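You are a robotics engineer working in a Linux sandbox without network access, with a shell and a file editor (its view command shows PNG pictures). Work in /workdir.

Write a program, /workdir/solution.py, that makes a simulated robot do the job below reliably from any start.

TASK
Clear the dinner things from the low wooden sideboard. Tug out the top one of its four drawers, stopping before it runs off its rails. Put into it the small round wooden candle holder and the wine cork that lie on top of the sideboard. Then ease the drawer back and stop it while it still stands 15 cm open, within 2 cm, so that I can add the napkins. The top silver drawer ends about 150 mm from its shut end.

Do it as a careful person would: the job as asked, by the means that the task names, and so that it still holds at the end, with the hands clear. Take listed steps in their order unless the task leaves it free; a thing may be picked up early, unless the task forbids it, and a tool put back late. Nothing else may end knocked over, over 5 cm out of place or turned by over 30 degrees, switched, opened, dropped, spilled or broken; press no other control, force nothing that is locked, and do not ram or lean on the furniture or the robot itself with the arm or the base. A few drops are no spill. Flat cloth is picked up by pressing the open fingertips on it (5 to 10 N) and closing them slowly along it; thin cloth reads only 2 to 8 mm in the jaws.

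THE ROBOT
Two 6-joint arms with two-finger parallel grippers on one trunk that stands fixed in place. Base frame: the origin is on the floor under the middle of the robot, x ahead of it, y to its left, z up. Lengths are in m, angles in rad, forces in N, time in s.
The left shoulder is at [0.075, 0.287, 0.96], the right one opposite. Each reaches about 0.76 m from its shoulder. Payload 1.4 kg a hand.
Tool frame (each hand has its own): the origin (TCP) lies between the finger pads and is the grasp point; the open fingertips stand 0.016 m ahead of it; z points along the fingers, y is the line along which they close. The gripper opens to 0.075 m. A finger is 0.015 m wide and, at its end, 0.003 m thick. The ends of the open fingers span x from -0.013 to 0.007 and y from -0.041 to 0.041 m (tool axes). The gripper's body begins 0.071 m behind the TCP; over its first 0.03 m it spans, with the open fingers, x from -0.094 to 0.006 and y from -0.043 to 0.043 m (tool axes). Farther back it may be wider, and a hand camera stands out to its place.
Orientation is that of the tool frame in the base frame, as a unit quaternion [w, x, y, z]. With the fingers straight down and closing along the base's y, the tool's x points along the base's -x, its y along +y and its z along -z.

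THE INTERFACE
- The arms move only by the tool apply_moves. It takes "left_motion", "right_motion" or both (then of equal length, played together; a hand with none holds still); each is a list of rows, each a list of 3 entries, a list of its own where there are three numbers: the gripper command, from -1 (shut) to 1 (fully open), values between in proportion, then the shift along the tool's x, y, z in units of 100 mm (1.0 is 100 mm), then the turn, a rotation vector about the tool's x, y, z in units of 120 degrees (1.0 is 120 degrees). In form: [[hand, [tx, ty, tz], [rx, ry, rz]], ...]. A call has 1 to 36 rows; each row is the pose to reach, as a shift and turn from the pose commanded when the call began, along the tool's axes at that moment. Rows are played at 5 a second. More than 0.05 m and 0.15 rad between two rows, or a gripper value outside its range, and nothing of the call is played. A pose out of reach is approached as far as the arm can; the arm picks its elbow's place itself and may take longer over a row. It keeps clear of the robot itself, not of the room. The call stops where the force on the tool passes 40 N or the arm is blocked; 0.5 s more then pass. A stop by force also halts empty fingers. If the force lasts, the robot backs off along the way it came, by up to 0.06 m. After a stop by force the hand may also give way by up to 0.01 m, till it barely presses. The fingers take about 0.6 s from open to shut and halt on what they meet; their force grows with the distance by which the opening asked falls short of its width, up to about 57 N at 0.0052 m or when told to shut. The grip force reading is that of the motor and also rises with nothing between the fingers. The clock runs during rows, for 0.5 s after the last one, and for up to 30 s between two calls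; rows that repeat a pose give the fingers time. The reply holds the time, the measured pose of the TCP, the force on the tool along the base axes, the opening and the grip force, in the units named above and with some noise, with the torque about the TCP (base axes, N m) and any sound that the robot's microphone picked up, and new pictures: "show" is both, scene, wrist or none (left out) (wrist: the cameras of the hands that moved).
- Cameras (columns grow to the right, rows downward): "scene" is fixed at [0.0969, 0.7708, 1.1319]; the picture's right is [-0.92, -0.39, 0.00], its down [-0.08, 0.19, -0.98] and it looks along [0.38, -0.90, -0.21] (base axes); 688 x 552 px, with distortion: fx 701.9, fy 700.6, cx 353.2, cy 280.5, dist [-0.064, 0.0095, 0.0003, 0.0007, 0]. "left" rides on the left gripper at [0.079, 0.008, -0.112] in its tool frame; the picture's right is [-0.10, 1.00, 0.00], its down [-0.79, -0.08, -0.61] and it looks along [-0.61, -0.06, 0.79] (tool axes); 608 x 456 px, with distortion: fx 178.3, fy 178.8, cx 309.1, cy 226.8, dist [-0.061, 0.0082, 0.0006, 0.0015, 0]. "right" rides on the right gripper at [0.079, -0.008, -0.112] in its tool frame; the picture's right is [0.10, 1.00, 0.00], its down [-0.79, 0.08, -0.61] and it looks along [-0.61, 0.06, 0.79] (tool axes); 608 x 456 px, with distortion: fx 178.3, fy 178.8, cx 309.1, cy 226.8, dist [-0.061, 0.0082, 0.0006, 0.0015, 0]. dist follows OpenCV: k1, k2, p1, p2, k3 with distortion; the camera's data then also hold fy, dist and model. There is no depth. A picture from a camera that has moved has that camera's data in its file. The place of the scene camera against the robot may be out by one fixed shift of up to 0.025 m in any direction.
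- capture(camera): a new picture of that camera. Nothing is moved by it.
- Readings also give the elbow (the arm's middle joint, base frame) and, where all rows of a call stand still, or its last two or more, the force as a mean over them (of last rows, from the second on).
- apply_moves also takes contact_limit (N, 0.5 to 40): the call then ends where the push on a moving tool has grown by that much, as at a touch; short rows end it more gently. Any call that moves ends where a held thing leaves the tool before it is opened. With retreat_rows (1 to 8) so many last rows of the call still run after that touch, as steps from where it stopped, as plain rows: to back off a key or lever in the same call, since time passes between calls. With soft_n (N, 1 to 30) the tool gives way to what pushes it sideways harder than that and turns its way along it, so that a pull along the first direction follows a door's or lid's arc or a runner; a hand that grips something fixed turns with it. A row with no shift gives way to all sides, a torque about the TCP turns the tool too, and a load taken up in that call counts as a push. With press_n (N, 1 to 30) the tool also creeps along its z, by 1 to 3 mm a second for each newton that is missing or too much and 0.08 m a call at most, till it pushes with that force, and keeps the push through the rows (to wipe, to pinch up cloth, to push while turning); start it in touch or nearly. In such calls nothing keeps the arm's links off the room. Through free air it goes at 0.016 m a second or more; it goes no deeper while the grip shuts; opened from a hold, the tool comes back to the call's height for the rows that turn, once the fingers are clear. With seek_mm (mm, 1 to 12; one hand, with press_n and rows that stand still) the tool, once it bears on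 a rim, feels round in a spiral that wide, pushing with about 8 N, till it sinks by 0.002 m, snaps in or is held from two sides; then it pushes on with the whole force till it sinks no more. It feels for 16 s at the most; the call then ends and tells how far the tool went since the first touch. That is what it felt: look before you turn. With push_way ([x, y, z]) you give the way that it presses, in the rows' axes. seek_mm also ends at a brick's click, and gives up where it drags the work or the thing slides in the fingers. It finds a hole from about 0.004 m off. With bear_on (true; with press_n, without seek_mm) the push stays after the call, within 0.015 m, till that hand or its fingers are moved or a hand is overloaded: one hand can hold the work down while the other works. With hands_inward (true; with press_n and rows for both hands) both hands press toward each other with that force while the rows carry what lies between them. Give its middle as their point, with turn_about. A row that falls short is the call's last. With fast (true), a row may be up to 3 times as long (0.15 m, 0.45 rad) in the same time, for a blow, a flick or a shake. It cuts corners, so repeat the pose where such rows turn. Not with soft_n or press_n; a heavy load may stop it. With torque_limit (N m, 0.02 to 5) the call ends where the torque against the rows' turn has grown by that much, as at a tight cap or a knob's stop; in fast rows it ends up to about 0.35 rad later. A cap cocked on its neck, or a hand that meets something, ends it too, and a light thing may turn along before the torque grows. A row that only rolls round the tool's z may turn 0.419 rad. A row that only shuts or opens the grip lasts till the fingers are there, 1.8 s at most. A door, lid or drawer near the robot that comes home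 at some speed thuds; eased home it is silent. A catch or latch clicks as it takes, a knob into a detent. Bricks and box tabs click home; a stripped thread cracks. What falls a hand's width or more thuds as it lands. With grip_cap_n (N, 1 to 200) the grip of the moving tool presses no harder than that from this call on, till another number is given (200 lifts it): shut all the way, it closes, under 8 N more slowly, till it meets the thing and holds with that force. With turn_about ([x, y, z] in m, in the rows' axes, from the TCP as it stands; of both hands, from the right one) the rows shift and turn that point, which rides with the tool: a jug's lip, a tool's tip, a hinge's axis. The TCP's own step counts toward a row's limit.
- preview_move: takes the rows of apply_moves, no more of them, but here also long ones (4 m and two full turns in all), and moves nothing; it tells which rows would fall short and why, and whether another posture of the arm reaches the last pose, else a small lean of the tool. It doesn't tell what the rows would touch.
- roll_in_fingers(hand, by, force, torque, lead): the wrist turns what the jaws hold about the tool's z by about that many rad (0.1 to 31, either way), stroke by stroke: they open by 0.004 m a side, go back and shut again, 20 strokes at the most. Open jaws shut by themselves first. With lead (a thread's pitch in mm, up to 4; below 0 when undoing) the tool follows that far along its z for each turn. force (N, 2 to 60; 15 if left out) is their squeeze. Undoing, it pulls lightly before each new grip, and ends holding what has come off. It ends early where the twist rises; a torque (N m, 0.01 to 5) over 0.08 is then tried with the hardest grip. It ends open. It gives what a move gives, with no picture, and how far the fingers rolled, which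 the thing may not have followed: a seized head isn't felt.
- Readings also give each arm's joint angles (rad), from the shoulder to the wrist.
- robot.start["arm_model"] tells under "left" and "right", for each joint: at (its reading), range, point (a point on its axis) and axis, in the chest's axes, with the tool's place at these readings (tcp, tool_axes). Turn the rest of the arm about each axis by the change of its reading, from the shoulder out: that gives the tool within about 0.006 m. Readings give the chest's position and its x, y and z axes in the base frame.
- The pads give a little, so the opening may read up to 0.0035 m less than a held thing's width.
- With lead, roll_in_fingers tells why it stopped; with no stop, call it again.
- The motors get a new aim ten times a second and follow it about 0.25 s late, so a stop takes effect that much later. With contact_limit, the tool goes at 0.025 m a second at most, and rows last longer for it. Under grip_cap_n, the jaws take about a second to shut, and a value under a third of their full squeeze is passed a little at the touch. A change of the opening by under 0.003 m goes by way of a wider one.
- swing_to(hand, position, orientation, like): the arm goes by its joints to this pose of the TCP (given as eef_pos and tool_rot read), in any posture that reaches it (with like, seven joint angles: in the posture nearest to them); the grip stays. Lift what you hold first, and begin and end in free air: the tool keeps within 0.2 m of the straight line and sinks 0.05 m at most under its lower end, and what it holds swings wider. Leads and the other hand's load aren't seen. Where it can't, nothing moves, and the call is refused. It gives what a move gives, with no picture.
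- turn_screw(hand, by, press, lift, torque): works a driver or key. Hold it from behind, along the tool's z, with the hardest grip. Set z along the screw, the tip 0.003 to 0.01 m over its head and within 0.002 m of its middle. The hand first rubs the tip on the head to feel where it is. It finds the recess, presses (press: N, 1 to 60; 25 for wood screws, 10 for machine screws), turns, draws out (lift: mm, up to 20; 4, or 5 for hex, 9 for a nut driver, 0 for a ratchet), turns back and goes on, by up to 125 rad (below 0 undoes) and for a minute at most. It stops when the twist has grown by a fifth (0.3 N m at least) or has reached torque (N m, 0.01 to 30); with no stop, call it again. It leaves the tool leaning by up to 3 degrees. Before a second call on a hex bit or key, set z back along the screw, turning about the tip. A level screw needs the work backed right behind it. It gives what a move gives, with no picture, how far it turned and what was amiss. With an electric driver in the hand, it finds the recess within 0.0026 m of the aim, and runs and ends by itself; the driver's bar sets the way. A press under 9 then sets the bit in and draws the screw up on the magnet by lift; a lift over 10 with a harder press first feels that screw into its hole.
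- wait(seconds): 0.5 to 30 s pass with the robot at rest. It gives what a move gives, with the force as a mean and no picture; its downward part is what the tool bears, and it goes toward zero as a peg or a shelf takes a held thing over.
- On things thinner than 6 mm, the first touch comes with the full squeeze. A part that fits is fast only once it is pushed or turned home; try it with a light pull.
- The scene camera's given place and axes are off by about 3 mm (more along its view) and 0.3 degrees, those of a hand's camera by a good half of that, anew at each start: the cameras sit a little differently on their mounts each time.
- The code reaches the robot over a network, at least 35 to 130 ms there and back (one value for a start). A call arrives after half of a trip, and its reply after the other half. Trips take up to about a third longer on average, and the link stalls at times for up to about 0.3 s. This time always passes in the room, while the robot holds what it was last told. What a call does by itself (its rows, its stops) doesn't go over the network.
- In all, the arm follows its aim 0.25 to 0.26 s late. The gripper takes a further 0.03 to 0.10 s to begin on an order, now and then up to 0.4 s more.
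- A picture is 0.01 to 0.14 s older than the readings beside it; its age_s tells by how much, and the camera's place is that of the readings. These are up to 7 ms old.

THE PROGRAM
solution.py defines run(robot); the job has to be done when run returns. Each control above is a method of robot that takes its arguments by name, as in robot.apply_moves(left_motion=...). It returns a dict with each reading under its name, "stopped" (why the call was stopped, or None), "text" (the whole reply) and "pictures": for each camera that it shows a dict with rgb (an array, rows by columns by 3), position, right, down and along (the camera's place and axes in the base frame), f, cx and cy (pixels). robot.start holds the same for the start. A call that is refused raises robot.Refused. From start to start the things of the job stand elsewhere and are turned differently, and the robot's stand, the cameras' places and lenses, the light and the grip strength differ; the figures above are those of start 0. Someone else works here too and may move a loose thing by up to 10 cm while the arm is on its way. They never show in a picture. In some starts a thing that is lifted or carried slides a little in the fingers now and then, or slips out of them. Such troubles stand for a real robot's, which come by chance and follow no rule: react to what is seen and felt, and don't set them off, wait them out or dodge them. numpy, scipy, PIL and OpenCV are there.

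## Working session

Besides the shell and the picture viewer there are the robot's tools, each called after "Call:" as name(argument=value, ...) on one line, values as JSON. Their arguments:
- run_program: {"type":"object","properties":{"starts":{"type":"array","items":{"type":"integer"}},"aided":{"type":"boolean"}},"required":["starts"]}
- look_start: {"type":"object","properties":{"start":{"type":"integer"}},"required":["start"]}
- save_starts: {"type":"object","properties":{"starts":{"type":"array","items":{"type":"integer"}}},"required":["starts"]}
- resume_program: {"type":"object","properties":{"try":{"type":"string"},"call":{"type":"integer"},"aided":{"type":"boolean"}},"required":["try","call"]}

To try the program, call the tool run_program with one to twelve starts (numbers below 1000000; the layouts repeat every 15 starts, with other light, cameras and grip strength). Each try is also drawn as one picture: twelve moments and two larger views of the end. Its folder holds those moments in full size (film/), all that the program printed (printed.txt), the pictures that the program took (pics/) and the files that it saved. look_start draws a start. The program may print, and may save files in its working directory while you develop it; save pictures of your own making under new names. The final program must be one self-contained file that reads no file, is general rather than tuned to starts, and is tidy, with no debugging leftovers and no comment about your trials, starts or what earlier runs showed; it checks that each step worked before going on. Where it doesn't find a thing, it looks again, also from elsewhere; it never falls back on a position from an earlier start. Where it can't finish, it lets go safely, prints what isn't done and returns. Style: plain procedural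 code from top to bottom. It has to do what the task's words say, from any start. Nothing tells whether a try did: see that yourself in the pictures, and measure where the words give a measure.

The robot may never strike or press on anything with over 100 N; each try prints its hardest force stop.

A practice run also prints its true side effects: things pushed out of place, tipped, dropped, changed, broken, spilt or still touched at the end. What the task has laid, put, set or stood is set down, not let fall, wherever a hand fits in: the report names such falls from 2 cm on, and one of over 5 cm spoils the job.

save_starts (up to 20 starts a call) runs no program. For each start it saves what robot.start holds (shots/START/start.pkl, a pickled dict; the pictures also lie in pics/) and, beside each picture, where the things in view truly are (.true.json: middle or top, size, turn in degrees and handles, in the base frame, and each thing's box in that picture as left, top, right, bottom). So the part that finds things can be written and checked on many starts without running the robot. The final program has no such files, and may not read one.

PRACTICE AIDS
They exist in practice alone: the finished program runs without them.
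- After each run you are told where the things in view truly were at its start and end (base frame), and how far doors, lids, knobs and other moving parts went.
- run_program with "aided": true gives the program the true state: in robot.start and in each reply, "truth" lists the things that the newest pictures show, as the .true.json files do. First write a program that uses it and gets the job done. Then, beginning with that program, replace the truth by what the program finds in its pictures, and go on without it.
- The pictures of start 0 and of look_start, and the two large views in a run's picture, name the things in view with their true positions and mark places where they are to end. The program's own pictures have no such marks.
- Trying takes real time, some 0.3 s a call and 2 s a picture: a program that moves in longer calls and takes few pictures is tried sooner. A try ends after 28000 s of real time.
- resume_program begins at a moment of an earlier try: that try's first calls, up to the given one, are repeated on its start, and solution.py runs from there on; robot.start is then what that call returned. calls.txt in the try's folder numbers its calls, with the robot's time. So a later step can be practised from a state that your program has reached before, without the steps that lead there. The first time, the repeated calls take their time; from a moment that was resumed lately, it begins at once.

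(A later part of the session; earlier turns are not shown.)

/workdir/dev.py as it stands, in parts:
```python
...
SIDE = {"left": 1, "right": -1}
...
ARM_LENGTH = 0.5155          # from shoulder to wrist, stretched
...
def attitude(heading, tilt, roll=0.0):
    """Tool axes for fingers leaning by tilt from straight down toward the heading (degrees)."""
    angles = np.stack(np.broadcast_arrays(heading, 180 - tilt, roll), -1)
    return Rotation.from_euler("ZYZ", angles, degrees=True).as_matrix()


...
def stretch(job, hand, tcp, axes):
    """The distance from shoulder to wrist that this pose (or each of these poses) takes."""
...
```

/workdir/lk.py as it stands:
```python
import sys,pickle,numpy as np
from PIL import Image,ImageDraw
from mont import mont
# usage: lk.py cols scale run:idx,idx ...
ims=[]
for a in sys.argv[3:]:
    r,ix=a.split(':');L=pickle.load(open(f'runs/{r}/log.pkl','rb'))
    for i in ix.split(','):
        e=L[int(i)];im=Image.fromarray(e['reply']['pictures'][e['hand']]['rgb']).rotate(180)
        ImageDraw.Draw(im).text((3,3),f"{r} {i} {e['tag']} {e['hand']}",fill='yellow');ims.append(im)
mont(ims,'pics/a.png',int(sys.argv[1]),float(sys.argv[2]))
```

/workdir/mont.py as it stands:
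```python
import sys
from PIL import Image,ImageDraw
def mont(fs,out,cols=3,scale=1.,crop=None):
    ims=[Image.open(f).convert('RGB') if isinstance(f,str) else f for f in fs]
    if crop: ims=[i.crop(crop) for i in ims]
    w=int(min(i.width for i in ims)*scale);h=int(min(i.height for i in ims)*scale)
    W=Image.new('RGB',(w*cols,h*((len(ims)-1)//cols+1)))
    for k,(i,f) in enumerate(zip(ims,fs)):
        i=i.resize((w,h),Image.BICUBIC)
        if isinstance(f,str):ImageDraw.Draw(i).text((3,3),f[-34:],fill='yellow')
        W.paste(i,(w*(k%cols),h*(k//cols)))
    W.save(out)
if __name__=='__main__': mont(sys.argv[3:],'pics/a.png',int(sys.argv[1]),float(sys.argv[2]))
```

Call:
run_program(starts=[192,207,222,237,182,197,212,187,202,217,183,185])

```text
start 192: the program ran to its end; ended at 161 s after 100 calls; force stops 0; side effects: none; picture: runs/023_start192/film.png
truly, at the start (base frame, m): top silver drawer middle [0.786, -0.05, 0.707], slid to 0.0 (shut 0.0, open 0.31); candle holder middle [0.718, -0.074, 0.838], turned 107.0 degrees; wine cork middle [0.754, 0.013, 0.845], turned 108.0 degrees
truly, at the end (base frame, m): top silver drawer middle [0.638, -0.05, 0.707], slid to 0.1475 (shut 0.0, open 0.31); candle holder middle [0.629, -0.057, 0.705], turned 159.0 degrees; top silver drawer compartment top [0.696, -0.05, 0.692], turned 0.0 degrees; wine cork middle [0.626, -0.009, 0.712], turned 48.0 degrees
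truly, parts that move: top silver drawer slides from 0 (shut) to 310 (open) mm: 0 at the start, 0 to 254.7 on the way, 147.5 at the end; monday lid turns from 0 (shut) to 120 (open) degrees: -0 at the start, -0 to -0 on the way, -0 at the end; third silver drawer slides from 0 (shut) to 310 (open) mm: 0 at the start, 0 to 0 on the way, 0 at the end; second silver drawer slides from 0 (shut) to 310 (open) mm: 0 at the start, 0 to 0 on the way, 0 at the end
The top drawer stands 145 mm open.
The candle holder is in the drawer.
The wine cork is in the drawer.

start 207: the program ran to its end; ended at 160 s after 101 calls; force stops 0; side effects: none; picture: runs/023_start207/film.png
truly, at the start (base frame, m): top silver drawer middle [0.786, -0.05, 0.707], slid to 0.0 (shut 0.0, open 0.31); candle holder middle [0.718, -0.074, 0.838], turned 107.0 degrees; wine cork middle [0.754, 0.013, 0.845], turned 108.0 degrees
truly, at the end (base frame, m): top silver drawer middle [0.64, -0.05, 0.707], slid to 0.1451 (shut 0.0, open 0.31); candle holder middle [0.65, -0.003, 0.705], turned 156.0 degrees; top silver drawer compartment top [0.698, -0.05, 0.692], turned 0.0 degrees; wine cork middle [0.614, -0.171, 0.704], turned 9.0 degrees
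truly, parts that move: top silver drawer slides from 0 (shut) to 310 (open) mm: 0 at the start, 0 to 255.9 on the way, 145.1 at the end; third silver drawer slides from 0 (shut) to 310 (open) mm: 0 at the start, 0 to 0 on the way, 0 at the end; second silver drawer slides from 0 (shut) to 310 (open) mm: 0 at the start, 0 to 0 on the way, 0 at the end
The top drawer stands 142 mm open.
The candle holder is in the drawer.
The wine cork is in the drawer.

start 222: the program ran to its end; ended at 160 s after 100 calls; force stops 0; side effects: none; picture: runs/023_start222/film.png
truly, at the start (base frame, m): top silver drawer middle [0.786, -0.05, 0.707], slid to 0.0 (shut 0.0, open 0.31); candle holder middle [0.718, -0.074, 0.838], turned 107.0 degrees; wine cork middle [0.754, 0.013, 0.845], turned 108.0 degrees
truly, at the end (base frame, m): top silver drawer middle [0.639, -0.05, 0.707], slid to 0.1471 (shut 0.0, open 0.31); candle holder middle [0.626, -0.055, 0.705], turned 158.0 degrees; top silver drawer compartment top [0.696, -0.05, 0.692], turned 0.0 degrees; wine cork middle [0.632, 0.034, 0.712], turned 18.0 degrees
truly, parts that move: top silver drawer slides from 0 (shut) to 310 (open) mm: 0 at the start, 0 to 255.7 on the way, 147.1 at the end; monday lid turns from 0 (shut) to 120 (open) degrees: -0 at the start, -0 to -0 on the way, -0 at the end; third silver drawer slides from 0 (shut) to 310 (open) mm: 0 at the start, 0 to 0 on the way, 0 at the end; second silver drawer slides from 0 (shut) to 310 (open) mm: 0 at the start, 0 to 0 on the way, 0 at the end
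The top drawer stands 146 mm open.
The candle holder is in the drawer.
The wine cork is in the drawer.

start 237: the program ran to its end; ended at 171 s after 106 calls; force stops 0; side effects: none; picture: runs/023_start237/film.png
truly, at the start (base frame, m): top silver drawer middle [0.786, -0.05, 0.707], slid to 0.0 (shut 0.0, open 0.31); candle holder middle [0.718, -0.074, 0.838], turned 107.0 degrees; wine cork middle [0.754, 0.013, 0.845], turned 108.0 degrees
truly, at the end (base frame, m): top silver drawer middle [0.637, -0.05, 0.707], slid to 0.1484 (shut 0.0, open 0.31); candle holder middle [0.649, -0.007, 0.705], turned 169.0 degrees; top silver drawer compartment top [0.695, -0.05, 0.692], turned 0.0 degrees; wine cork middle [0.626, -0.19, 0.712], turned 40.0 degrees
truly, parts that move: top silver drawer slides from 0 (shut) to 310 (open) mm: 0 at the start, 0 to 255.3 on the way, 148.4 at the end; third silver drawer slides from 0 (shut) to 310 (open) mm: 0 at the start, 0 to 0 on the way, 0 at the end; second silver drawer slides from 0 (shut) to 310 (open) mm: 0 at the start, 0 to 0 on the way, 0 at the end
The top drawer stands 146 mm open.
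The candle holder is in the drawer.
The wine cork is in the drawer.

start 182: the program ran to its end; ended at 157 s after 100 calls; force stops 0; side effects: none; picture: runs/023_start182/film.png
truly, at the start (base frame, m): top silver drawer middle [0.786, 0.0, 0.707], slid to 0.0 (shut 0.0, open 0.31); candle holder middle [0.668, -0.071, 0.838], turned 23.0 degrees; wine cork middle [0.753, 0.069, 0.845], turned 88.0 degrees
truly, at the end (base frame, m): top silver drawer middle [0.639, 0.0, 0.707], slid to 0.1462 (shut 0.0, open 0.31); candle holder middle [0.644, 0.038, 0.706], turned 71.0 degrees; top silver drawer compartment top [0.697, 0.0, 0.692], turned 0.0 degrees; wine cork middle [0.634, -0.168, 0.713], turned 23.0 degrees
truly, parts that move: top silver drawer slides from 0 (shut) to 310 (open) mm: 0 at the start, 0 to 255.6 on the way, 146.2 at the end; third silver drawer slides from 0 (shut) to 310 (open) mm: 0 at the start, 0 to 0 on the way, 0 at the end; second silver drawer slides from 0 (shut) to 310 (open) mm: 0 at the start, 0 to 0 on the way, 0 at the end
The top drawer stands 142 mm open.
The candle holder is in the drawer.
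The wine cork is in the drawer.

start 197: the program ran to its end; ended at 173 s after 105 calls; force stops 0; side effects: none; picture: runs/023_start197/film.png
truly, at the start (base frame, m): top silver drawer middle [0.786, 0.0, 0.707], slid to 0.0 (shut 0.0, open 0.31); candle holder middle [0.668, -0.071, 0.838], turned 23.0 degrees; wine cork middle [0.753, 0.069, 0.845], turned 88.0 degrees
truly, at the end (base frame, m): top silver drawer middle [0.638, 0.0, 0.707], slid to 0.1473 (shut 0.0, open 0.31); candle holder middle [0.641, -0.068, 0.705], turned -19.0 degrees; top silver drawer compartment top [0.696, 0.0, 0.692], turned 0.0 degrees; wine cork middle [0.625, -0.009, 0.712], turned 26.0 degrees
truly, parts that move: top silver drawer slides from 0 (shut) to 310 (open) mm: 0 at the start, 0 to 257.1 on the way, 147.3 at the end; third silver drawer slides from 0 (shut) to 310 (open) mm: 0 at the start, 0 to 0 on the way, 0 at the end; second silver drawer slides from 0 (shut) to 310 (open) mm: 0 at the start, 0 to 0 on the way, 0 at the end
The top drawer stands 144 mm open.
The candle holder is in the drawer.
The wine cork is in the drawer.

start 212: the program ran to its end; ended at 160 s after 104 calls; force stops 0; side effects: none; picture: runs/023_start212/film.png
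truly, at the start (base frame, m): top silver drawer middle [0.786, 0.0, 0.707], slid to 0.0 (shut 0.0, open 0.31); candle holder middle [0.668, -0.071, 0.838], turned 23.0 degrees; wine cork middle [0.753, 0.069, 0.845], turned 88.0 degrees
truly, at the end (base frame, m): top silver drawer middle [0.638, 0.0, 0.707], slid to 0.1471 (shut 0.0, open 0.31); candle holder middle [0.632, -0.009, 0.705], turned 72.0 degrees; top silver drawer compartment top [0.696, 0.0, 0.692], turned 0.0 degrees; wine cork middle [0.63, 0.046, 0.712], turned 26.0 degrees
truly, parts that move: top silver drawer slides from 0 (shut) to 310 (open) mm: 0 at the start, 0 to 255.8 on the way, 147.1 at the end; third silver drawer slides from 0 (shut) to 310 (open) mm: 0 at the start, 0 to 0 on the way, 0 at the end; second silver drawer slides from 0 (shut) to 310 (open) mm: 0 at the start, 0 to 0 on the way, 0 at the end
The top drawer stands 143 mm open.
The candle holder is in the drawer.
The wine cork is in the drawer.

start 187: the program ran to its end; ended at 163 s after 101 calls; force stops 0; side effects: none; picture: runs/023_start187/film.png
truly, at the start (base frame, m): top silver drawer middle [0.786, 0.0, 0.707], slid to 0.0 (shut 0.0, open 0.31); candle holder middle [0.673, 0.019, 0.838], turned 73.0 degrees; wine cork middle [0.748, -0.041, 0.845], turned -26.0 degrees
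truly, at the end (base frame, m): top silver drawer middle [0.638, 0.0, 0.707], slid to 0.1474 (shut 0.0, open 0.31); candle holder middle [0.639, -0.073, 0.705], turned 30.0 degrees; top silver drawer compartment top [0.696, 0.0, 0.692], turned 0.0 degrees; wine cork middle [0.636, 0.1, 0.712], turned 38.0 degrees
truly, parts that move: top silver drawer slides from 0 (shut) to 310 (open) mm: 0 at the start, 0 to 258.4 on the way, 147.4 at the end; third silver drawer slides from 0 (shut) to 310 (open) mm: 0 at the start, 0 to 0 on the way, 0 at the end; second silver drawer slides from 0 (shut) to 310 (open) mm: 0 at the start, 0 to 0 on the way, 0 at the end
The top drawer stands 147 mm open.
The candle holder is in the drawer.
The wine cork is in the drawer.

start 202: the program ran to its end; ended at 166 s after 102 calls; force stops 0; side effects: none; picture: runs/023_start202/film.png
truly, at the start (base frame, m): top silver drawer middle [0.786, 0.0, 0.707], slid to 0.0 (shut 0.0, open 0.31); candle holder middle [0.673, 0.019, 0.838], turned 73.0 degrees; wine cork middle [0.748, -0.041, 0.845], turned -26.0 degrees
truly, at the end (base frame, m): top silver drawer middle [0.639, 0.0, 0.707], slid to 0.1462 (shut 0.0, open 0.31); candle holder middle [0.637, -0.016, 0.705], turned 30.0 degrees; top silver drawer compartment top [0.697, 0.0, 0.692], turned 0.0 degrees; wine cork middle [0.652, -0.078, 0.712], turned 34.0 degrees
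truly, parts that move: top silver drawer slides from 0 (shut) to 310 (open) mm: 0 at the start, 0 to 258.1 on the way, 146.2 at the end; third silver drawer slides from 0 (shut) to 310 (open) mm: 0 at the start, 0 to 0 on the way, 0 at the end; second silver drawer slides from 0 (shut) to 310 (open) mm: 0 at the start, 0 to 0 on the way, 0 at the end
The top drawer stands 145 mm open.
The candle holder is in the drawer.
The wine cork is in the drawer.

start 217: the program ran to its end; ended at 162 s after 103 calls; force stops 0; side effects: none; picture: runs/023_start217/film.png
truly, at the start (base frame, m): top silver drawer middle [0.786, 0.0, 0.707], slid to 0.0 (shut 0.0, open 0.31); candle holder middle [0.673, 0.019, 0.838], turned 73.0 degrees; wine cork middle [0.748, -0.041, 0.845], turned -26.0 degrees
truly, at the end (base frame, m): top silver drawer middle [0.637, 0.0, 0.707], slid to 0.1482 (shut 0.0, open 0.31); candle holder middle [0.633, -0.071, 0.705], turned 30.0 degrees; top silver drawer compartment top [0.695, 0.0, 0.692], turned 0.0 degrees; wine cork middle [0.647, 0.143, 0.712], turned 37.0 degrees
truly, parts that move: top silver drawer slides from 0 (shut) to 310 (open) mm: 0 at the start, 0 to 258.2 on the way, 148.2 at the end; third silver drawer slides from 0 (shut) to 310 (open) mm: 0 at the start, 0 to 0 on the way, 0 at the end; second silver drawer slides from 0 (shut) to 310 (open) mm: 0 at the start, 0 to 0 on the way, 0 at the end
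The top drawer stands 146 mm open.
The candle holder is in the drawer.
The wine cork is in the drawer.

start 183: the program ran to its end; ended at 157 s after 101 calls; force stops 0; side effects: none; picture: runs/023_start183/film.png
truly, at the start (base frame, m): top silver drawer middle [0.736, -0.05, 0.707], slid to 0.0 (shut 0.0, open 0.31); candle holder middle [0.723, -0.162, 0.838], turned 93.0 degrees; wine cork middle [0.72, -0.047, 0.845], turned -117.0 degrees
truly, at the end (base frame, m): top silver drawer middle [0.591, -0.05, 0.707], slid to 0.1449 (shut 0.0, open 0.31); candle holder middle [0.581, -0.054, 0.705], turned 151.0 degrees; top silver drawer compartment top [0.648, -0.05, 0.692], turned 0.0 degrees; wine cork middle [0.58, -0.122, 0.712], turned -70.0 degrees
truly, parts that move: top silver drawer slides from 0 (shut) to 310 (open) mm: 0 at the start, 0 to 256.9 on the way, 144.9 at the end; third silver drawer slides from 0 (shut) to 310 (open) mm: 0 at the start, 0 to 0 on the way, 0 at the end; second silver drawer slides from 0 (shut) to 310 (open) mm: 0 at the start, 0 to 0 on the way, 0 at the end
The top drawer stands 144 mm open.
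The candle holder is in the drawer.
The wine cork is in the drawer.

start 185: the program ran to its end; ended at 164 s after 102 calls; force stops 0; side effects: none; picture: runs/023_start185/film.png
truly, at the start (base frame, m): top silver drawer middle [0.786, -0.05, 0.707], slid to 0.0 (shut 0.0, open 0.31); candle holder middle [0.711, -0.156, 0.838], turned -105.0 degrees; wine cork middle [0.718, -0.046, 0.845], turned -64.0 degrees
truly, at the end (base frame, m): top silver drawer middle [0.636, -0.05, 0.707], slid to 0.1492 (shut 0.0, open 0.31); candle holder middle [0.629, -0.059, 0.705], turned -49.0 degrees; top silver drawer compartment top [0.694, -0.05, 0.692], turned 0.0 degrees; wine cork middle [0.648, -0.129, 0.712], turned -17.0 degrees
truly, parts that move: top silver drawer slides from 0 (shut) to 310 (open) mm: 0 at the start, 0 to 258.6 on the way, 149.2 at the end; third silver drawer slides from 0 (shut) to 310 (open) mm: 0 at the start, 0 to 0 on the way, 0 at the end; second silver drawer slides from 0 (shut) to 310 (open) mm: 0 at the start, 0 to 0 on the way, 0 at the end
The top drawer stands 148 mm open.
The candle holder is in the drawer.
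The wine cork is in the drawer.
```

```bash
cd /workdir && grep -c '!!' runs/023*/log.txt; grep -h "seen drawer.*cork" runs/023*/log.txt; tail -42 runs/023_start207/log.txt | head -26; python3 lk.py 2 1 023_start207:15,16
```

```text
runs/023_start182/log.txt:0
runs/023_start183/log.txt:0
runs/023_start185/log.txt:0
runs/023_start187/log.txt:0
runs/023_start192/log.txt:0
runs/023_start197/log.txt:0
runs/023_start202/log.txt:0
runs/023_start207/log.txt:0
runs/023_start212/log.txt:0
runs/023_start217/log.txt:0
runs/023_start222/log.txt:0
runs/023_start237/log.txt:1
seen drawer left wine cork 2.371 [ 0.525 -0.16   0.692] 
seen drawer right wine cork 2.074 [ 0.469 -0.12   0.695] 
seen drawer right wine cork 2.401 [ 0.541 -0.123  0.689] 
seen drawer right wine cork 2.21 [0.521 0.103 0.702] 
seen drawer left wine cork 2.081 [ 0.515 -0.009  0.701] 
seen drawer left wine cork 2.661 [ 0.517 -0.008  0.691] 
seen drawer right wine cork 1.934 [ 0.539 -0.079  0.695] 
seen drawer left wine cork 1.754 [ 0.504 -0.171  0.699] lying [-0.144  0.99   0.   ]
seen drawer left wine cork 2.468 [0.522 0.051 0.688] 
seen drawer right wine cork 2.29 [0.536 0.153 0.703] 
seen drawer left wine cork 2.671 [0.521 0.038 0.704] 
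seen drawer left wine cork 2.891 [ 0.522 -0.188  0.701] 
seen close left wine cork 3.166 [0.753 0.026 0.83 ] 
plan left wine cork cost 11.8 swing 10 tilt 70 roll -15 tip 0.021 past 0.010 cam 0.011 spare 0.004
   102.6 l [0.748 0.026 0.858] lag [ 0 -2  8] F [-9.2  4.5  0.3] w 0.075  
   104.8 l [0.749 0.026 0.859] lag [ 1 -2  9] F [ 3.8 -2.4  1. ] w 0.022  
   109.3 l [ 0.524 -0.177  0.765] lag [1 1 0] F [-6.1  5.4  2.8] w 0.022  
look 15 put_in left [2.3 0.3 1.1]
spot [ 0.514 -0.179  0.696] clutter 0.109 0.947
   112.3 l [ 0.516 -0.184  0.751] lag [2 1 1] F [ 1.8 -0.3  1.2] w 0.022  
   113.6 l [ 0.515 -0.184  0.738] lag [2 1 3] F [-5.4  5.8  2.4] w 0.022  
   114.8 l [ 0.515 -0.184  0.735] lag [3 1 5] F [-5.9  5.   1.9] w 0.022  
   116.0 l [ 0.516 -0.184  0.732] lag [4 1 7] F [-4.8  4.9  4.5] w 0.022  
   117.1 l [ 0.518 -0.187  0.733] lag [ 5 -2 12] F [-6.   5.4  3.9] w 0.022  
   118.4 l [ 0.521 -0.19   0.733] lag [ 9 -5 17] F [ 0.  -0.7  1.1] w 0.022  
   119.4 l [ 0.521 -0.19   0.733] lag [ 8 -5 10] F [ 5.7 -5.6 -0.8] w 0.022  
   121.1 l [ 0.516 -0.186  0.723] lag [ 3 -1  0] F [ 2.3 -2.4 -0.3] w 0.04  
release [ 0.515 -0.181  0.694] floor 0.696
   122.7 l [ 0.513 -0.183  0.764] lag [ 0  2 -9] F [ 7.1 -5.5 -3.1] w 0.04  
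look 16 check_in_drawer left [2.3 0.4 1.2]
seen drawer left wine cork 1.754 [ 0.504 -0.171  0.699] lying [-0.144  0.99   0.   ]
   126.7 l [ 0.502 -0.172  0.926] lag [-2  3 -6] F [-8.7  8.2 -2.8] w 0.04  
   130.6 l [0.298 0.262 1.042] lag [ 2 -2  2] F [ 2.2 -1.7  1. ] w 0.04  
   134.4 r [ 0.327 -0.049  0.813] lag [3 0 5] F [-1.1  0.6  3. ] w 0.04  
look 17 grip_bar right [-1.9 -2.9  1.9]
bar [ 0.351 -0.054  0.753] guess [ 0.349 -0.049  0.753] 0.73
   137.7 r [ 0.338 -0.056  0.773] lag [ 0 -2  2] F [-1.5 -2.7  2.2] w 0.04  
   139.3 r [ 0.35  -0.054  0.755] lag [-1 -2  3] F [-2.3 -2.1  2.5] w 0.04  
```

View /workdir/runs/023_start207/film.png

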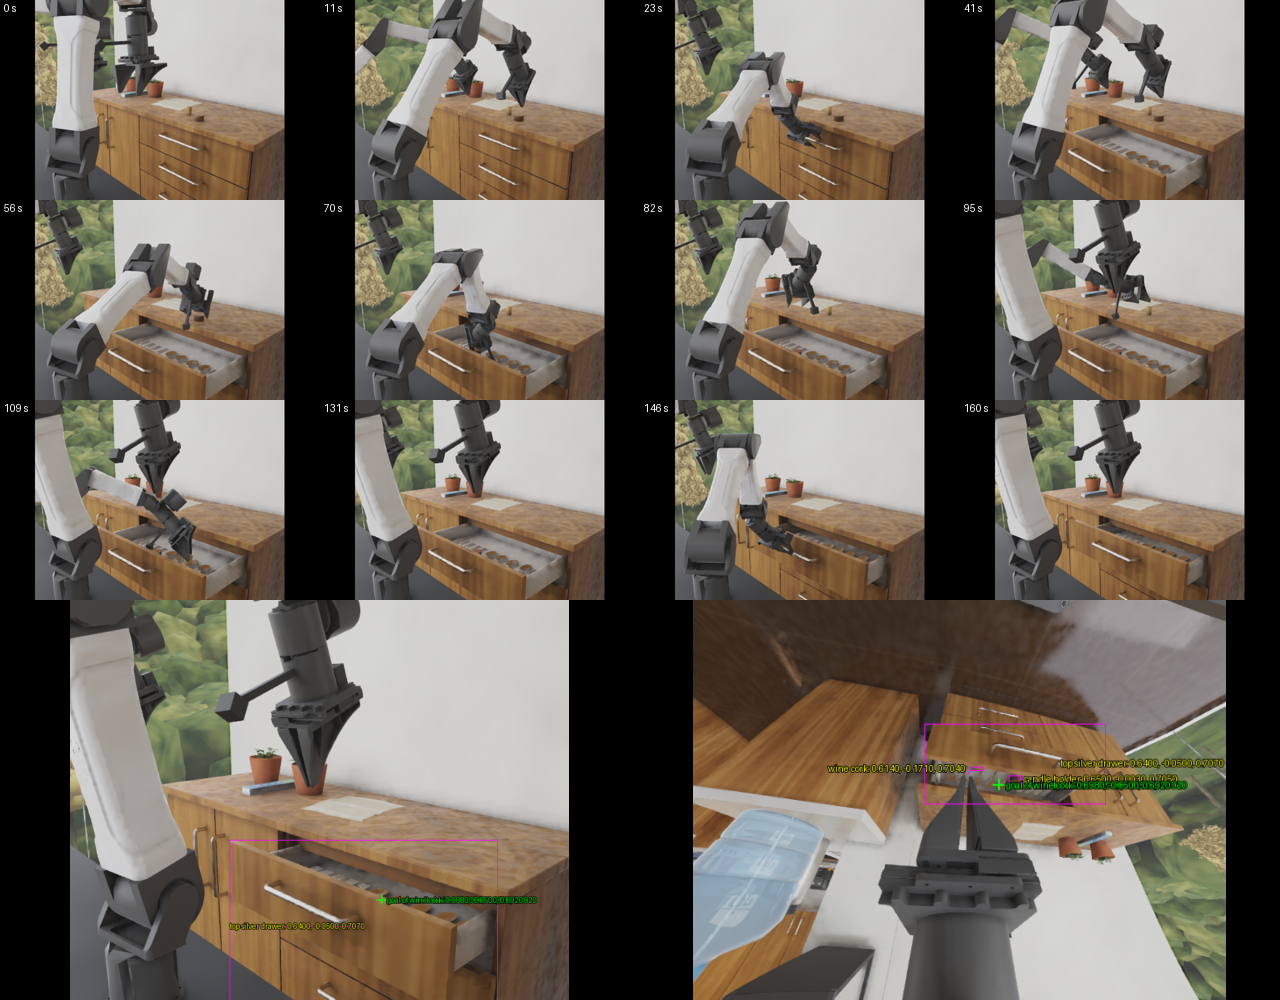

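```bash
cd /workdir && grep -n -B9 -A12 '!!' runs/023_start237/log.txt | cut -c1-330; for s in 192 222 237 182 197 212 187 202 217 183 185; do grep -B4 "^release" runs/023_start$s/log.txt | cut -c1-90; echo; done
```

```text
99-spot [ 0.521 -0.173  0.699] clutter 0.123 0.948
100-   120.5 l [ 0.52  -0.179  0.747] lag [ 0 -1  3] F [-6.4  5.2  2. ] w 0.022  
101-   121.7 l [ 0.523 -0.181  0.739] lag [ 2 -3  4] F [-7.   5.2  2. ] w 0.022  
102-   122.8 l [ 0.523 -0.181  0.735] lag [ 2 -3  5] F [-7.4  6.   2.5] w 0.022  
103-   124.0 l [ 0.522 -0.18   0.731] lag [ 2 -2  6] F [-2.8  1.4  2.2] w 0.022  
104-   125.2 l [ 0.523 -0.181  0.728] lag [ 2 -3  8] F [-8.1  6.5  4.3] w 0.022  
105-   126.4 l [ 0.525 -0.183  0.728] lag [ 4 -5 13] F [-4.1  1.8  2.4] w 0.022  
106-   127.6 l [ 0.526 -0.185  0.728] lag [ 5 -7 18] F [ 3.6 -2.9  2. ] w 0.022  
107-   128.5 l [ 0.527 -0.185  0.728] lag [ 6 -7 11] F [ 5.3 -5.9 -0.3] w 0.022  
108:   130.8 l [ 0.527 -0.187  0.729] lag [0 0 0] F [ 0.7  0.  -0.3] w 0.04 !!  left hand out of reach, approached as far as the arm can: row 1 (row 1: the arm is stretched; short by 0.0 m and 0.052 rad)
109-release [ 0.526 -0.182  0.703] floor 0.699
110-   132.4 l [ 0.519 -0.178  0.754] lag [ -8   9 -25] F [ 6.9 -6.6 -3.4] w 0.04  
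111-look 17 check_in_drawer left [2.4 0.3 1.2]
112-seen drawer left wine cork 2.891 [ 0.522 -0.188  0.701] 
113-   136.5 l [ 0.51  -0.168  0.926] lag [-6  7 -6] F [-3.5  2.9 -2.9] w 0.04  
114-   140.5 l [0.291 0.268 1.041] lag [-5  5  1] F [-0.1 -2.  -2.5] w 0.04  
115-   144.2 r [ 0.326 -0.041  0.814] lag [2 3 5] F [-0.8  0.2  1.9] w 0.04  
116-look 18 grip_bar right [-2.1 -2.6  2.3]
117-bar [ 0.351 -0.05   0.755] guess [ 0.349 -0.043  0.755] 0.71
118-   147.6 r [ 0.336 -0.053  0.775] lag [-2 -1  2] F [-2.9 -2.8  0.3] w 0.04  
119-   149.4 r [ 0.35  -0.05   0.756] lag [-3 -1  3] F [-3.  -1.8  0.8] w 0.04  
120-   151.2 r [ 0.351 -0.05   0.756] lag [-1 -1  3] F [-2.3 -2.8  1.5] w 0.012  
   73.6 r [ 0.516 -0.059  0.713] lag [1 1 8] F [-3.5 -0.6  4. ] w 0.04  
   74.7 r [ 0.52  -0.057  0.712] lag [ 5  3 12] F [-3.2 -1.   3.3] w 0.04  
   75.7 r [ 0.52  -0.057  0.713] lag [5 3 5] F [-0.2 -0.1 -0.1] w 0.04  
   77.5 r [ 0.519 -0.057  0.712] lag [4 3 4] F [ 0.4  0.2 -0.3] w 0.058  
release [ 0.518 -0.059  0.694] floor 0.696
--
   118.2 l [ 0.522 -0.009  0.726] lag [3 1 8] F [-4.4  1.7  3.6] w 0.022  
   119.4 l [ 0.524 -0.011  0.726] lag [ 5 -1 13] F [-4.5  2.8  5.1] w 0.022  
   120.3 l [ 0.524 -0.01   0.727] lag [ 5 -1  6] F [-4.3  1.6  3.1] w 0.022  
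   122.1 l [ 0.524 -0.011  0.727] lag [ 5 -1  6] F [-2.2  1.7  1.7] w 0.04  
release [ 0.522 -0.006  0.7  ] floor 0.699

   73.3 r [ 0.513 -0.057  0.716] lag [0 1 7] F [-4.  -1.3  3.8] w 0.04  
   74.5 r [ 0.517 -0.055  0.716] lag [ 3  4 12] F [-3.6 -1.5  3.9] w 0.04  
   75.4 r [ 0.517 -0.055  0.716] lag [4 4 5] F [-1.6 -0.5  1.6] w 0.04  
   77.2 r [ 0.514 -0.055  0.715] lag [1 3 3] F [-1.5 -0.2  0.7] w 0.058  
release [ 0.515 -0.06   0.696] floor 0.699
--
   117.4 l [0.525 0.029 0.725] lag [ 2 -2  5] F [-3.2  1.4  4.3] w 0.022  
   118.5 l [0.526 0.028 0.725] lag [ 4 -3 10] F [-4.9  1.1  5.6] w 0.022  
   119.5 l [0.526 0.028 0.726] lag [ 4 -3  3] F [ 0.3 -0.9 -0.4] w 0.022  
   121.3 l [0.526 0.029 0.726] lag [ 4 -3  3] F [-1.  -0.5  1. ] w 0.04  
release [0.525 0.031 0.704] floor 0.699

   81.2 r [ 0.538 -0.003  0.718] lag [3 0 8] F [-6.3 -2.8  4.2] w 0.04  
   82.4 r [ 0.541 -0.001  0.717] lag [ 5  2 13] F [-4.2 -1.9  4.5] w 0.04  
   83.4 r [ 0.541 -0.001  0.718] lag [6 2 6] F [ 5.1  1.3 -1.7] w 0.04  
   85.2 r [ 0.541 -0.001  0.717] lag [5 2 5] F [ 1.9 -0.1  0.5] w 0.058  
release [ 0.539 -0.005  0.697] floor 0.7
--
   126.4 l [ 0.525 -0.183  0.728] lag [ 4 -5 13] F [-4.1  1.8  2.4] w 0.022  
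   127.6 l [ 0.526 -0.185  0.728] lag [ 5 -7 18] F [ 3.6 -2.9  2. ] w 0.022  
   128.5 l [ 0.527 -0.185  0.728] lag [ 6 -7 11] F [ 5.3 -5.9 -0.3] w 0.022  
   130.8 l [ 0.527 -0.187  0.729] lag [0 0 0] F [ 0.7  0.  -0.3] w 0.04 !!  left hand out 
release [ 0.526 -0.182  0.703] floor 0.699

   73.3 r [0.532 0.035 0.712] lag [2 1 9] F [-4.5 -3.4  3.5] w 0.04  
   74.5 r [0.535 0.037 0.712] lag [ 4  3 13] F [-5.3 -3.4  5.6] w 0.04  
   75.4 r [0.535 0.036 0.712] lag [5 3 6] F [-2.8 -1.9  1.6] w 0.04  
   77.2 r [0.534 0.036 0.712] lag [4 2 6] F [-3.8 -1.4  2. ] w 0.058  
release [0.534 0.032 0.689] floor 0.693
--
   117.6 l [ 0.532 -0.166  0.722] lag [-1  2 -2] F [ 0.1 -0.1  0.6] w 0.023  
   118.7 l [ 0.533 -0.167  0.721] lag [0 1 2] F [-1.8  1.5  0.5] w 0.023  
   119.7 l [ 0.532 -0.165  0.72 ] lag [-1  2 -7] F [-1.1  0.6 -1.3] w 0.023  
   121.5 l [ 0.532 -0.165  0.72 ] lag [-1  2 -7] F [ 0.6  0.4 -1. ] w 0.041  
release [ 0.531 -0.165  0.701] floor 0.692

   87.2 l [ 0.525 -0.061  0.712] lag [3 0 9] F [-4.1  2.4  3.9] w 0.04  
   88.4 l [ 0.529 -0.064  0.712] lag [ 6 -2 14] F [-4.4  2.8  4.2] w 0.04  
   89.4 l [ 0.529 -0.064  0.713] lag [ 6 -2  7] F [ 1.7 -1.5 -0.2] w 0.04  
   91.2 l [ 0.528 -0.063  0.712] lag [ 6 -2  6] F [ 1.2 -1.1 -1.4] w 0.058  
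release [ 0.528 -0.06   0.698] floor 0.695
--
   133.5 l [ 0.521 -0.013  0.716] lag [ 2 -2  9] F [-3.3  1.3  3.1] w 0.022  
   134.7 l [ 0.522 -0.014  0.715] lag [ 3 -3 14] F [-5.1  3.2  4.7] w 0.022  
   135.7 l [ 0.522 -0.014  0.716] lag [ 3 -4  7] F [-1.1  0.4  0.6] w 0.022  
   137.5 l [ 0.522 -0.014  0.716] lag [ 3 -3  7] F [-0.7 -0.4  0.3] w 0.04  
release [ 0.521 -0.009  0.69 ] floor 0.695

   74.1 r [ 0.523 -0.013  0.702] lag [1 1 7] F [-5.  -1.2  2.2] w 0.04  
   75.2 r [ 0.526 -0.011  0.702] lag [ 4  3 12] F [-4.3 -2.6  3.6] w 0.04  
   76.2 r [ 0.526 -0.011  0.702] lag [4 3 5] F [ 1.  -0.4  0.4] w 0.04  
   77.9 r [ 0.525 -0.011  0.701] lag [3 3 4] F [ 0.6  1.3 -0.1] w 0.058  
release [ 0.525 -0.015  0.682] floor 0.69
--
   121.1 l [0.522 0.053 0.704] lag [ 2 -3  8] F [-4.9  1.8  4.2] w 0.022  
   122.3 l [0.524 0.051 0.704] lag [ 4 -5 13] F [-4.8  1.2  6.2] w 0.022  
   123.2 l [0.525 0.051 0.704] lag [ 4 -4  6] F [-0.4 -0.1  1.7] w 0.022  
   125.0 l [0.524 0.052 0.704] lag [ 3 -4  5] F [0.5 0.2 1.9] w 0.04  
release [0.524 0.049 0.687] floor 0.693

   74.8 l [ 0.525 -0.073  0.712] lag [ 0 -1  8] F [-3.   2.5  2.8] w 0.04  
   76.0 l [ 0.528 -0.075  0.711] lag [ 3 -3 12] F [-4.5  3.4  3.9] w 0.04  
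   77.0 l [ 0.528 -0.075  0.712] lag [ 3 -3  5] F [0.2 0.3 0.8] w 0.04  
   78.8 l [ 0.528 -0.074  0.712] lag [ 3 -2  5] F [ 0.5 -1.3  0.5] w 0.058  
release [ 0.528 -0.069  0.692] floor 0.695
--
   119.5 r [0.522 0.103 0.724] lag [ 4  2 11] F [-5.4 -3.6  3.5] w 0.023  
   120.7 r [0.525 0.105 0.723] lag [ 6  4 16] F [-6.  -3.4  4.5] w 0.023  
   121.7 r [0.525 0.105 0.724] lag [6 4 9] F [-1.4 -0.6  0.9] w 0.023  
   123.5 r [0.523 0.104 0.722] lag [4 3 7] F [-0.2 -1.1  1.1] w 0.041  
release [0.52  0.096 0.699] floor 0.699

   76.1 l [ 0.524 -0.013  0.712] lag [ 3 -3 10] F [-2.   0.2  2.2] w 0.04  
   77.3 l [ 0.526 -0.015  0.711] lag [ 4 -5 15] F [-2.7  1.4  3.7] w 0.04  
   78.3 l [ 0.526 -0.015  0.711] lag [ 5 -5  8] F [-0.6 -0.7  0.5] w 0.04  
   80.1 l [ 0.525 -0.015  0.711] lag [ 4 -5  7] F [ 0.  -0.4  0.7] w 0.058  
release [ 0.525 -0.011  0.691] floor 0.696
--
   122.5 r [ 0.537 -0.08   0.716] lag [ 0  3 10] F [-4.6 -0.8  3.9] w 0.023  
   123.8 r [ 0.539 -0.078  0.716] lag [ 2  4 15] F [-4.1 -1.9  5.6] w 0.023  
   124.8 r [ 0.539 -0.079  0.716] lag [2 4 8] F [-0.4 -0.6  1.5] w 0.023  
   126.6 r [ 0.539 -0.079  0.716] lag [2 3 7] F [-1.3  0.6  1. ] w 0.041  
release [ 0.538 -0.08   0.696] floor 0.698

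   75.4 l [ 0.518 -0.064  0.709] lag [ 2 -1  8] F [-4.5  2.8  2.5] w 0.04  
   76.5 l [ 0.522 -0.066  0.709] lag [ 6 -3 13] F [ 1.2 -0.9  1.6] w 0.04  
   77.5 l [ 0.521 -0.066  0.709] lag [ 5 -3  6] F [ 1.4 -1.1  0.1] w 0.04  
   79.2 l [ 0.521 -0.066  0.708] lag [ 5 -2  5] F [ 0.8 -1.1  1. ] w 0.058  
release [ 0.52  -0.066  0.692] floor 0.695
--
   119.4 r [0.539 0.155 0.731] lag [ 5  2 14] F [-7.7 -6.6  4.3] w 0.022  
   120.6 r [0.542 0.157 0.73 ] lag [ 7  4 18] F [-7.1 -5.2  4.8] w 0.022  
   121.5 r [0.542 0.157 0.731] lag [ 7  4 11] F [7.  4.8 0.5] w 0.022  
   123.3 r [0.538 0.154 0.724] lag [3 1 4] F [ 0.2 -0.7  1.1] w 0.04  
release [0.535 0.144 0.696] floor 0.699

   74.7 r [ 0.466 -0.054  0.717] lag [2 3 8] F [-1.8 -0.4  3.7] w 0.04  
   75.9 r [ 0.468 -0.052  0.716] lag [ 5  6 13] F [-2.9 -1.3  5.1] w 0.04  
   76.8 r [ 0.469 -0.052  0.717] lag [5 5 6] F [-0.2  0.8  1. ] w 0.04  
   78.6 r [ 0.467 -0.053  0.715] lag [3 4 4] F [0.8 0.9 0. ] w 0.058  
release [ 0.465 -0.057  0.695] floor 0.7
--
   119.1 r [ 0.468 -0.12   0.732] lag [1 2 6] F [-2.9 -0.3  4.1] w 0.022  
   120.3 r [ 0.468 -0.119  0.732] lag [ 1  3 11] F [-4.3 -1.   7.3] w 0.022  
   121.2 r [ 0.469 -0.119  0.733] lag [1 3 4] F [-2.1  0.2  1.5] w 0.022  
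   123.0 r [ 0.469 -0.119  0.732] lag [2 2 3] F [-0.4 -0.7  0.2] w 0.04  
release [ 0.468 -0.125  0.695] floor 0.7

   76.8 r [ 0.52  -0.055  0.71 ] lag [2 2 8] F [-3.8  0.5  3.1] w 0.04  
   78.0 r [ 0.522 -0.053  0.709] lag [ 5  4 12] F [-5.5 -1.6  3.8] w 0.04  
   79.1 r [ 0.522 -0.053  0.71 ] lag [4 4 5] F [0.  0.9 0.7] w 0.04  
   80.9 r [ 0.521 -0.054  0.709] lag [4 3 5] F [ 0.9  1.  -0.2] w 0.058  
release [ 0.52  -0.057  0.69 ] floor 0.695
--
   123.9 r [ 0.54  -0.122  0.709] lag [ 1  3 10] F [-4.2 -1.2  4.5] w 0.023  
   125.1 r [ 0.541 -0.121  0.709] lag [ 3  4 15] F [-5.2 -1.3  5.6] w 0.023  
   126.1 r [ 0.542 -0.121  0.71 ] lag [3 4 8] F [ 2.   0.4 -0.7] w 0.023  
   127.9 r [ 0.542 -0.122  0.708] lag [3 3 6] F [-0.9  0.3  2.6] w 0.04  
release [ 0.542 -0.126  0.688] floor 0.695
```

```bash
cd /workdir && grep -B10 "^release" runs/023_start182/log.txt | tail -12; cat > t41.py <<'E'
from dev import *
job=dict(room=np.eye(3),skew={h:np.eye(3) for h in SIDE})
for tilt,roll in((44,0),(48,0),(52,0),(52,-15)):
    ax=attitude(-68+roll/2,tilt,roll)
    print(tilt,roll,[ (y,round(ARM_LENGTH-stretch(job,'left',np.array([.525,y,.715]),ax),3)) for y in (-.2,-.17,-.14,-.11,-.08,-.05,0,.05)])
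E
python3 t41.py | sed 's/np.float64//g'
```

```text
--
   107.4 l [0.755 0.072 0.834] lag [ 1 -2  1] F [-0.5  0.   0.6] w 0.023  
   111.8 l [ 0.527 -0.118  0.757] lag [1 0 7] F [-2.2  1.7  1.5] w 0.023  
look 15 put_in left [-0.8 -2.3  0.3]
spot [ 0.532 -0.166  0.692] clutter 0.082 0.934
   115.3 l [ 0.531 -0.163  0.723] lag [-2  3 -7] F [ 7.9 -5.  -2.5] w 0.023  
   116.4 l [ 0.532 -0.164  0.723] lag [-2  3 -6] F [ 3.6 -2.3 -1.8] w 0.023  
   117.6 l [ 0.532 -0.166  0.722] lag [-1  2 -2] F [ 0.1 -0.1  0.6] w 0.023  
   118.7 l [ 0.533 -0.167  0.721] lag [0 1 2] F [-1.8  1.5  0.5] w 0.023  
   119.7 l [ 0.532 -0.165  0.72 ] lag [-1  2 -7] F [-1.1  0.6 -1.3] w 0.023  
   121.5 l [ 0.532 -0.165  0.72 ] lag [-1  2 -7] F [ 0.6  0.4 -1. ] w 0.041  
release [ 0.531 -0.165  0.701] floor 0.692
44 0 [(-0.2, (-0.022)), (-0.17, (-0.002)), (-0.14, (0.017)), (-0.11, (0.035)), (-0.08, (0.052)), (-0.05, (0.068)), (0, (0.091)), (0.05, (0.109))]
48 0 [(-0.2, (-0.01)), (-0.17, (0.01)), (-0.14, (0.029)), (-0.11, (0.047)), (-0.08, (0.064)), (-0.05, (0.079)), (0, (0.101)), (0.05, (0.118))]
52 0 [(-0.2, (0.002)), (-0.17, (0.021)), (-0.14, (0.04)), (-0.11, (0.058)), (-0.08, (0.074)), (-0.05, (0.089)), (0, (0.111)), (0.05, (0.127))]
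52 -15 [(-0.2, (-0.013)), (-0.17, (0.006)), (-0.14, (0.024)), (-0.11, (0.04)), (-0.08, (0.055)), (-0.05, (0.069)), (0, (0.088)), (0.05, (0.102))]
```

```bash
cd /workdir && cat t32.py; python3 t32.py 'runs/020*' 0 | cut -c1-150 | head -120
```

```text
import glob,re,sys
for d in sorted(glob.glob(sys.argv[1])):
    L=[l for l in open(d+'/log.txt').read().split('\n') if not l.startswith(('plan','look'))]
    print('==',d)
    idx=[i for i,l in enumerate(L) if l.startswith('touch') and L[i-1].startswith('seen close') and L[i+1].startswith('  ')][int(sys.argv[2]):]
    for i in idx:
        j=i+1
        while not L[j].startswith('seen'): j+=1
        print(L[i-1][11:100]);print(' ',L[i][6:]);print(L[j-4][:60],L[j-3][10:60])
        print(L[j][11:100]);print()
== runs/020_start124
right candle holder 1.549 [ 0.708 -0.114  0.817]  true [ 0.705 -0.108  0.838] 0
  right candle holder cost 0.2 swing 0 tilt 64 roll -75 past 0.6 cam 0.055 spare 0.068
   66.8 r [ 0.704 -0.118  0.837] lag [ 0 -1 -8] F [ 4.4  1.8 [ 0.668 -0.129  0.921] lag [ 2 -2 -4] F [ 4.8  1.3
 top candle holder 1.951 [ 0.771 -0.093  0.818]  true [ 0.769 -0.091  0.838] 0

right candle holder 2.666 [ 0.774 -0.094  0.816]  true [ 0.769 -0.091  0.838] 0
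  right candle holder cost 0.4 swing 10 tilt 66 roll -75 past 0.6 cam 0.051 spare 0.010
   151.7 r [ 0.775 -0.097  0.846] lag [ 4  1 17] F [-8.1 -2.  [ 0.722 -0.112  0.844] lag [10  2 16] F [ 5.9  1.
right candle holder 1.838 [ 0.735 -0.106  0.817]  true [ 0.729 -0.103  0.838] 0

== runs/020_start134
right candle holder 1.475 [ 0.693 -0.207  0.83 ]  true [ 0.696 -0.204  0.838] 0
  right candle holder cost 0.2 swing 0 tilt 64 roll -75 past 0.6 cam 0.055 spare 0.108
   70.0 r [ 0.727 -0.204  0.848] lag [ -1   0 -11] F [ 5.7   [ 0.692 -0.21   0.934] lag [ 4 -1 -5] F [ 5.   1.8
 top candle holder 2.437 [ 0.798 -0.188  0.828]  true [ 0.803 -0.19   0.838] 0

right candle holder 2.925 [ 0.802 -0.189  0.827]  true [ 0.803 -0.19   0.838] 0
  right candle holder cost 0.7 swing 5 tilt 68 roll -75 past 0.6 cam 0.047 spare 0.009
   147.3 r [ 0.802 -0.19   0.862] lag [ 3 -1 20] F [-11.9  -  [ 0.739 -0.2    0.861] lag [ 9  0 19] F [6.2 1.2 
right candle holder 2.356 [ 0.746 -0.199  0.827]  true [ 0.744 -0.2    0.838] 0

== runs/020_start135
right candle holder 1.639 [ 0.737 -0.171  0.826]  true [ 0.735 -0.165  0.838] 0
  right candle holder cost 0.2 swing 0 tilt 64 roll -75 past 0.6 cam 0.055 spare 0.058
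   66.0 r [ 0.716 -0.177  0.843] lag [  0  -1 -10] F [ 5.5   [ 0.679 -0.185  0.93 ] lag [ 2 -2 -3] F [ 5.4  0.5
 top candle holder 2.482 [ 0.773 -0.158  0.823]  true [ 0.781 -0.155  0.838] 0

right candle holder 2.58 [ 0.782 -0.161  0.821]  true [ 0.781 -0.155  0.838] 0
  right candle holder cost 0.2 swing 0 tilt 64 roll -75 past 0.6 cam 0.055 spare 0.010
   138.5 r [ 0.785 -0.16   0.857] lag [ 4 -2 19] F [-8.3 -1.  [ 0.729 -0.173  0.833] lag [ 2 -4 -6] F [ 6.   0.
right candle holder 2.509 [ 0.776 -0.162  0.82 ]  true [ 0.776 -0.158  0.838] 0

right candle holder 2.367 [ 0.777 -0.163  0.82 ]  true [ 0.776 -0.158  0.838] 0
  right candle holder cost 0.2 swing 0 tilt 64 roll -75 past 0.6 cam 0.055 spare 0.016
   161.8 r [ 0.776 -0.164  0.857] lag [ 3 -3 18] F [-3.2 -1.  [ 0.725 -0.174  0.833] lag [ 1 -4 -7] F [ 3.7  0.
right candle holder 2.49 [ 0.76  -0.164  0.821]  true [ 0.761 -0.159  0.838] 0

== runs/020_start139
right candle holder 1.446 [ 0.76  -0.182  0.815]  true [ 0.757 -0.176  0.838] 0
  right candle holder cost 0.2 swing 0 tilt 64 roll -75 past 0.6 cam 0.055 spare 0.030
   64.8 r [ 0.719 -0.192  0.832] lag [ -2  -1 -10] F [ 6.3   [ 0.684 -0.199  0.918] lag [ 2 -1 -4] F [ 3.9  0.6
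 top candle holder 2.099 [ 0.788 -0.172  0.816]  true [ 0.788 -0.171  0.838] 0

right candle holder 1.949 [ 0.79  -0.175  0.817]  true [ 0.788 -0.171  0.838] 0
  right candle holder cost 0.4 swing 10 tilt 66 roll -75 past 0.6 cam 0.051 spare 0.010
   138.0 r [ 0.791 -0.177  0.847] lag [ 2  0 16] F [-3.6 -0.  [ 0.738 -0.186  0.845] lag [ 8  1 15] F [8.  0.9 
right candle holder 1.744 [ 0.752 -0.183  0.816]  true [ 0.745 -0.18   0.838] 0

== runs/020_start140
right candle holder 1.6 [ 0.712 -0.159  0.824]  true [ 0.711 -0.156  0.838] 0
  right candle holder cost 0.2 swing 0 tilt 64 roll -75 past 0.6 cam 0.055 spare 0.077
   68.2 r [ 0.718 -0.157  0.843] lag [ -3   0 -10] F [ 5.3   [ 0.683 -0.167  0.929] lag [ 1 -2 -4] F [ 4.4  0.7
 top candle holder 2.378 [ 0.791 -0.137  0.823]  true [ 0.79  -0.137  0.838] 0

right candle holder 2.506 [ 0.792 -0.137  0.823]  true [ 0.79  -0.137  0.838] 0
  right candle holder cost 1.0 swing 15 tilt 68 roll -75 past 0.6 cam 0.047 spare 0.009
   144.6 r [ 0.795 -0.14   0.855] lag [ 3  2 14] F [-7.4 -2.  [ 0.732 -0.153  0.854] lag [ 8  4 13] F [11.1  2.
right candle holder 2.063 [ 0.735 -0.151  0.823]  true [ 0.73  -0.152  0.838] 0

== runs/020_start141
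left candle holder 1.981 [ 0.745 -0.091  0.823]  true [ 0.74  -0.084  0.838] 0
  left candle holder cost 81.6 swing -15 tilt 72 roll 90 past -0.2 cam 0.059 spare -0.001
   64.5 l [ 0.64  -0.032  0.848] lag [7 0 4] F [ 5.7 -4.  -1 [ 0.602 -0.012  0.918] lag [ 4  0 -6] F [ 3.7 -2.7
 top candle holder 2.108 [ 0.738 -0.084  0.821]  true [ 0.742 -0.085  0.838] 0

== runs/020_start84
right candle holder 1.951 [ 0.7   -0.044  0.834]  true [ 0.704 -0.045  0.838] 0
  right candle holder cost 0.2 swing 0 tilt 64 roll -75 past 0.6 cam 0.055 spare 0.058
   63.8 r [ 0.676 -0.054  0.852] lag [ -2   0 -10] F [10.6   [ 0.646 -0.069  0.938] lag [ 5  0 -4] F [ 3.9  0.5
 top candle holder 1.898 [ 0.748 -0.028  0.83 ]  true [ 0.749 -0.026  0.838] 0

== runs/020_start90
right candle holder 1.618 [ 0.665 -0.176  0.825]  true [ 0.664 -0.17   0.838] 0
  right candle holder cost 100.2 swing 0 tilt 64 roll -75 past 0.6 cam 0.055 spare 0.128
   71.9 r [ 0.739 -0.16   0.845] lag [-1 -1 -9] F [ 7.   2.2 [ 0.702 -0.168  0.93 ] lag [ 1 -1 -5] F [ 4.2  1.7
 top candle holder 2.601 [ 0.8   -0.142  0.826]  true [ 0.807 -0.139  0.838] 0

right candle holder 2.629 [ 0.809 -0.143  0.823]  true [ 0.807 -0.139  0.838] 0
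  right candle holder cost 4.7 swing 10 tilt 72 roll -90 past 0.4 cam 0.059 spare 0.008
   151.0 r [ 0.806 -0.147  0.852] lag [ 2  2 15] F [-12.3  -  [ 0.728 -0.165  0.852] lag [ 7  2 15] F [ 8.   3.
right candle holder 1.692 [ 0.738 -0.16   0.823]  true [ 0.733 -0.157  0.838] 0
```

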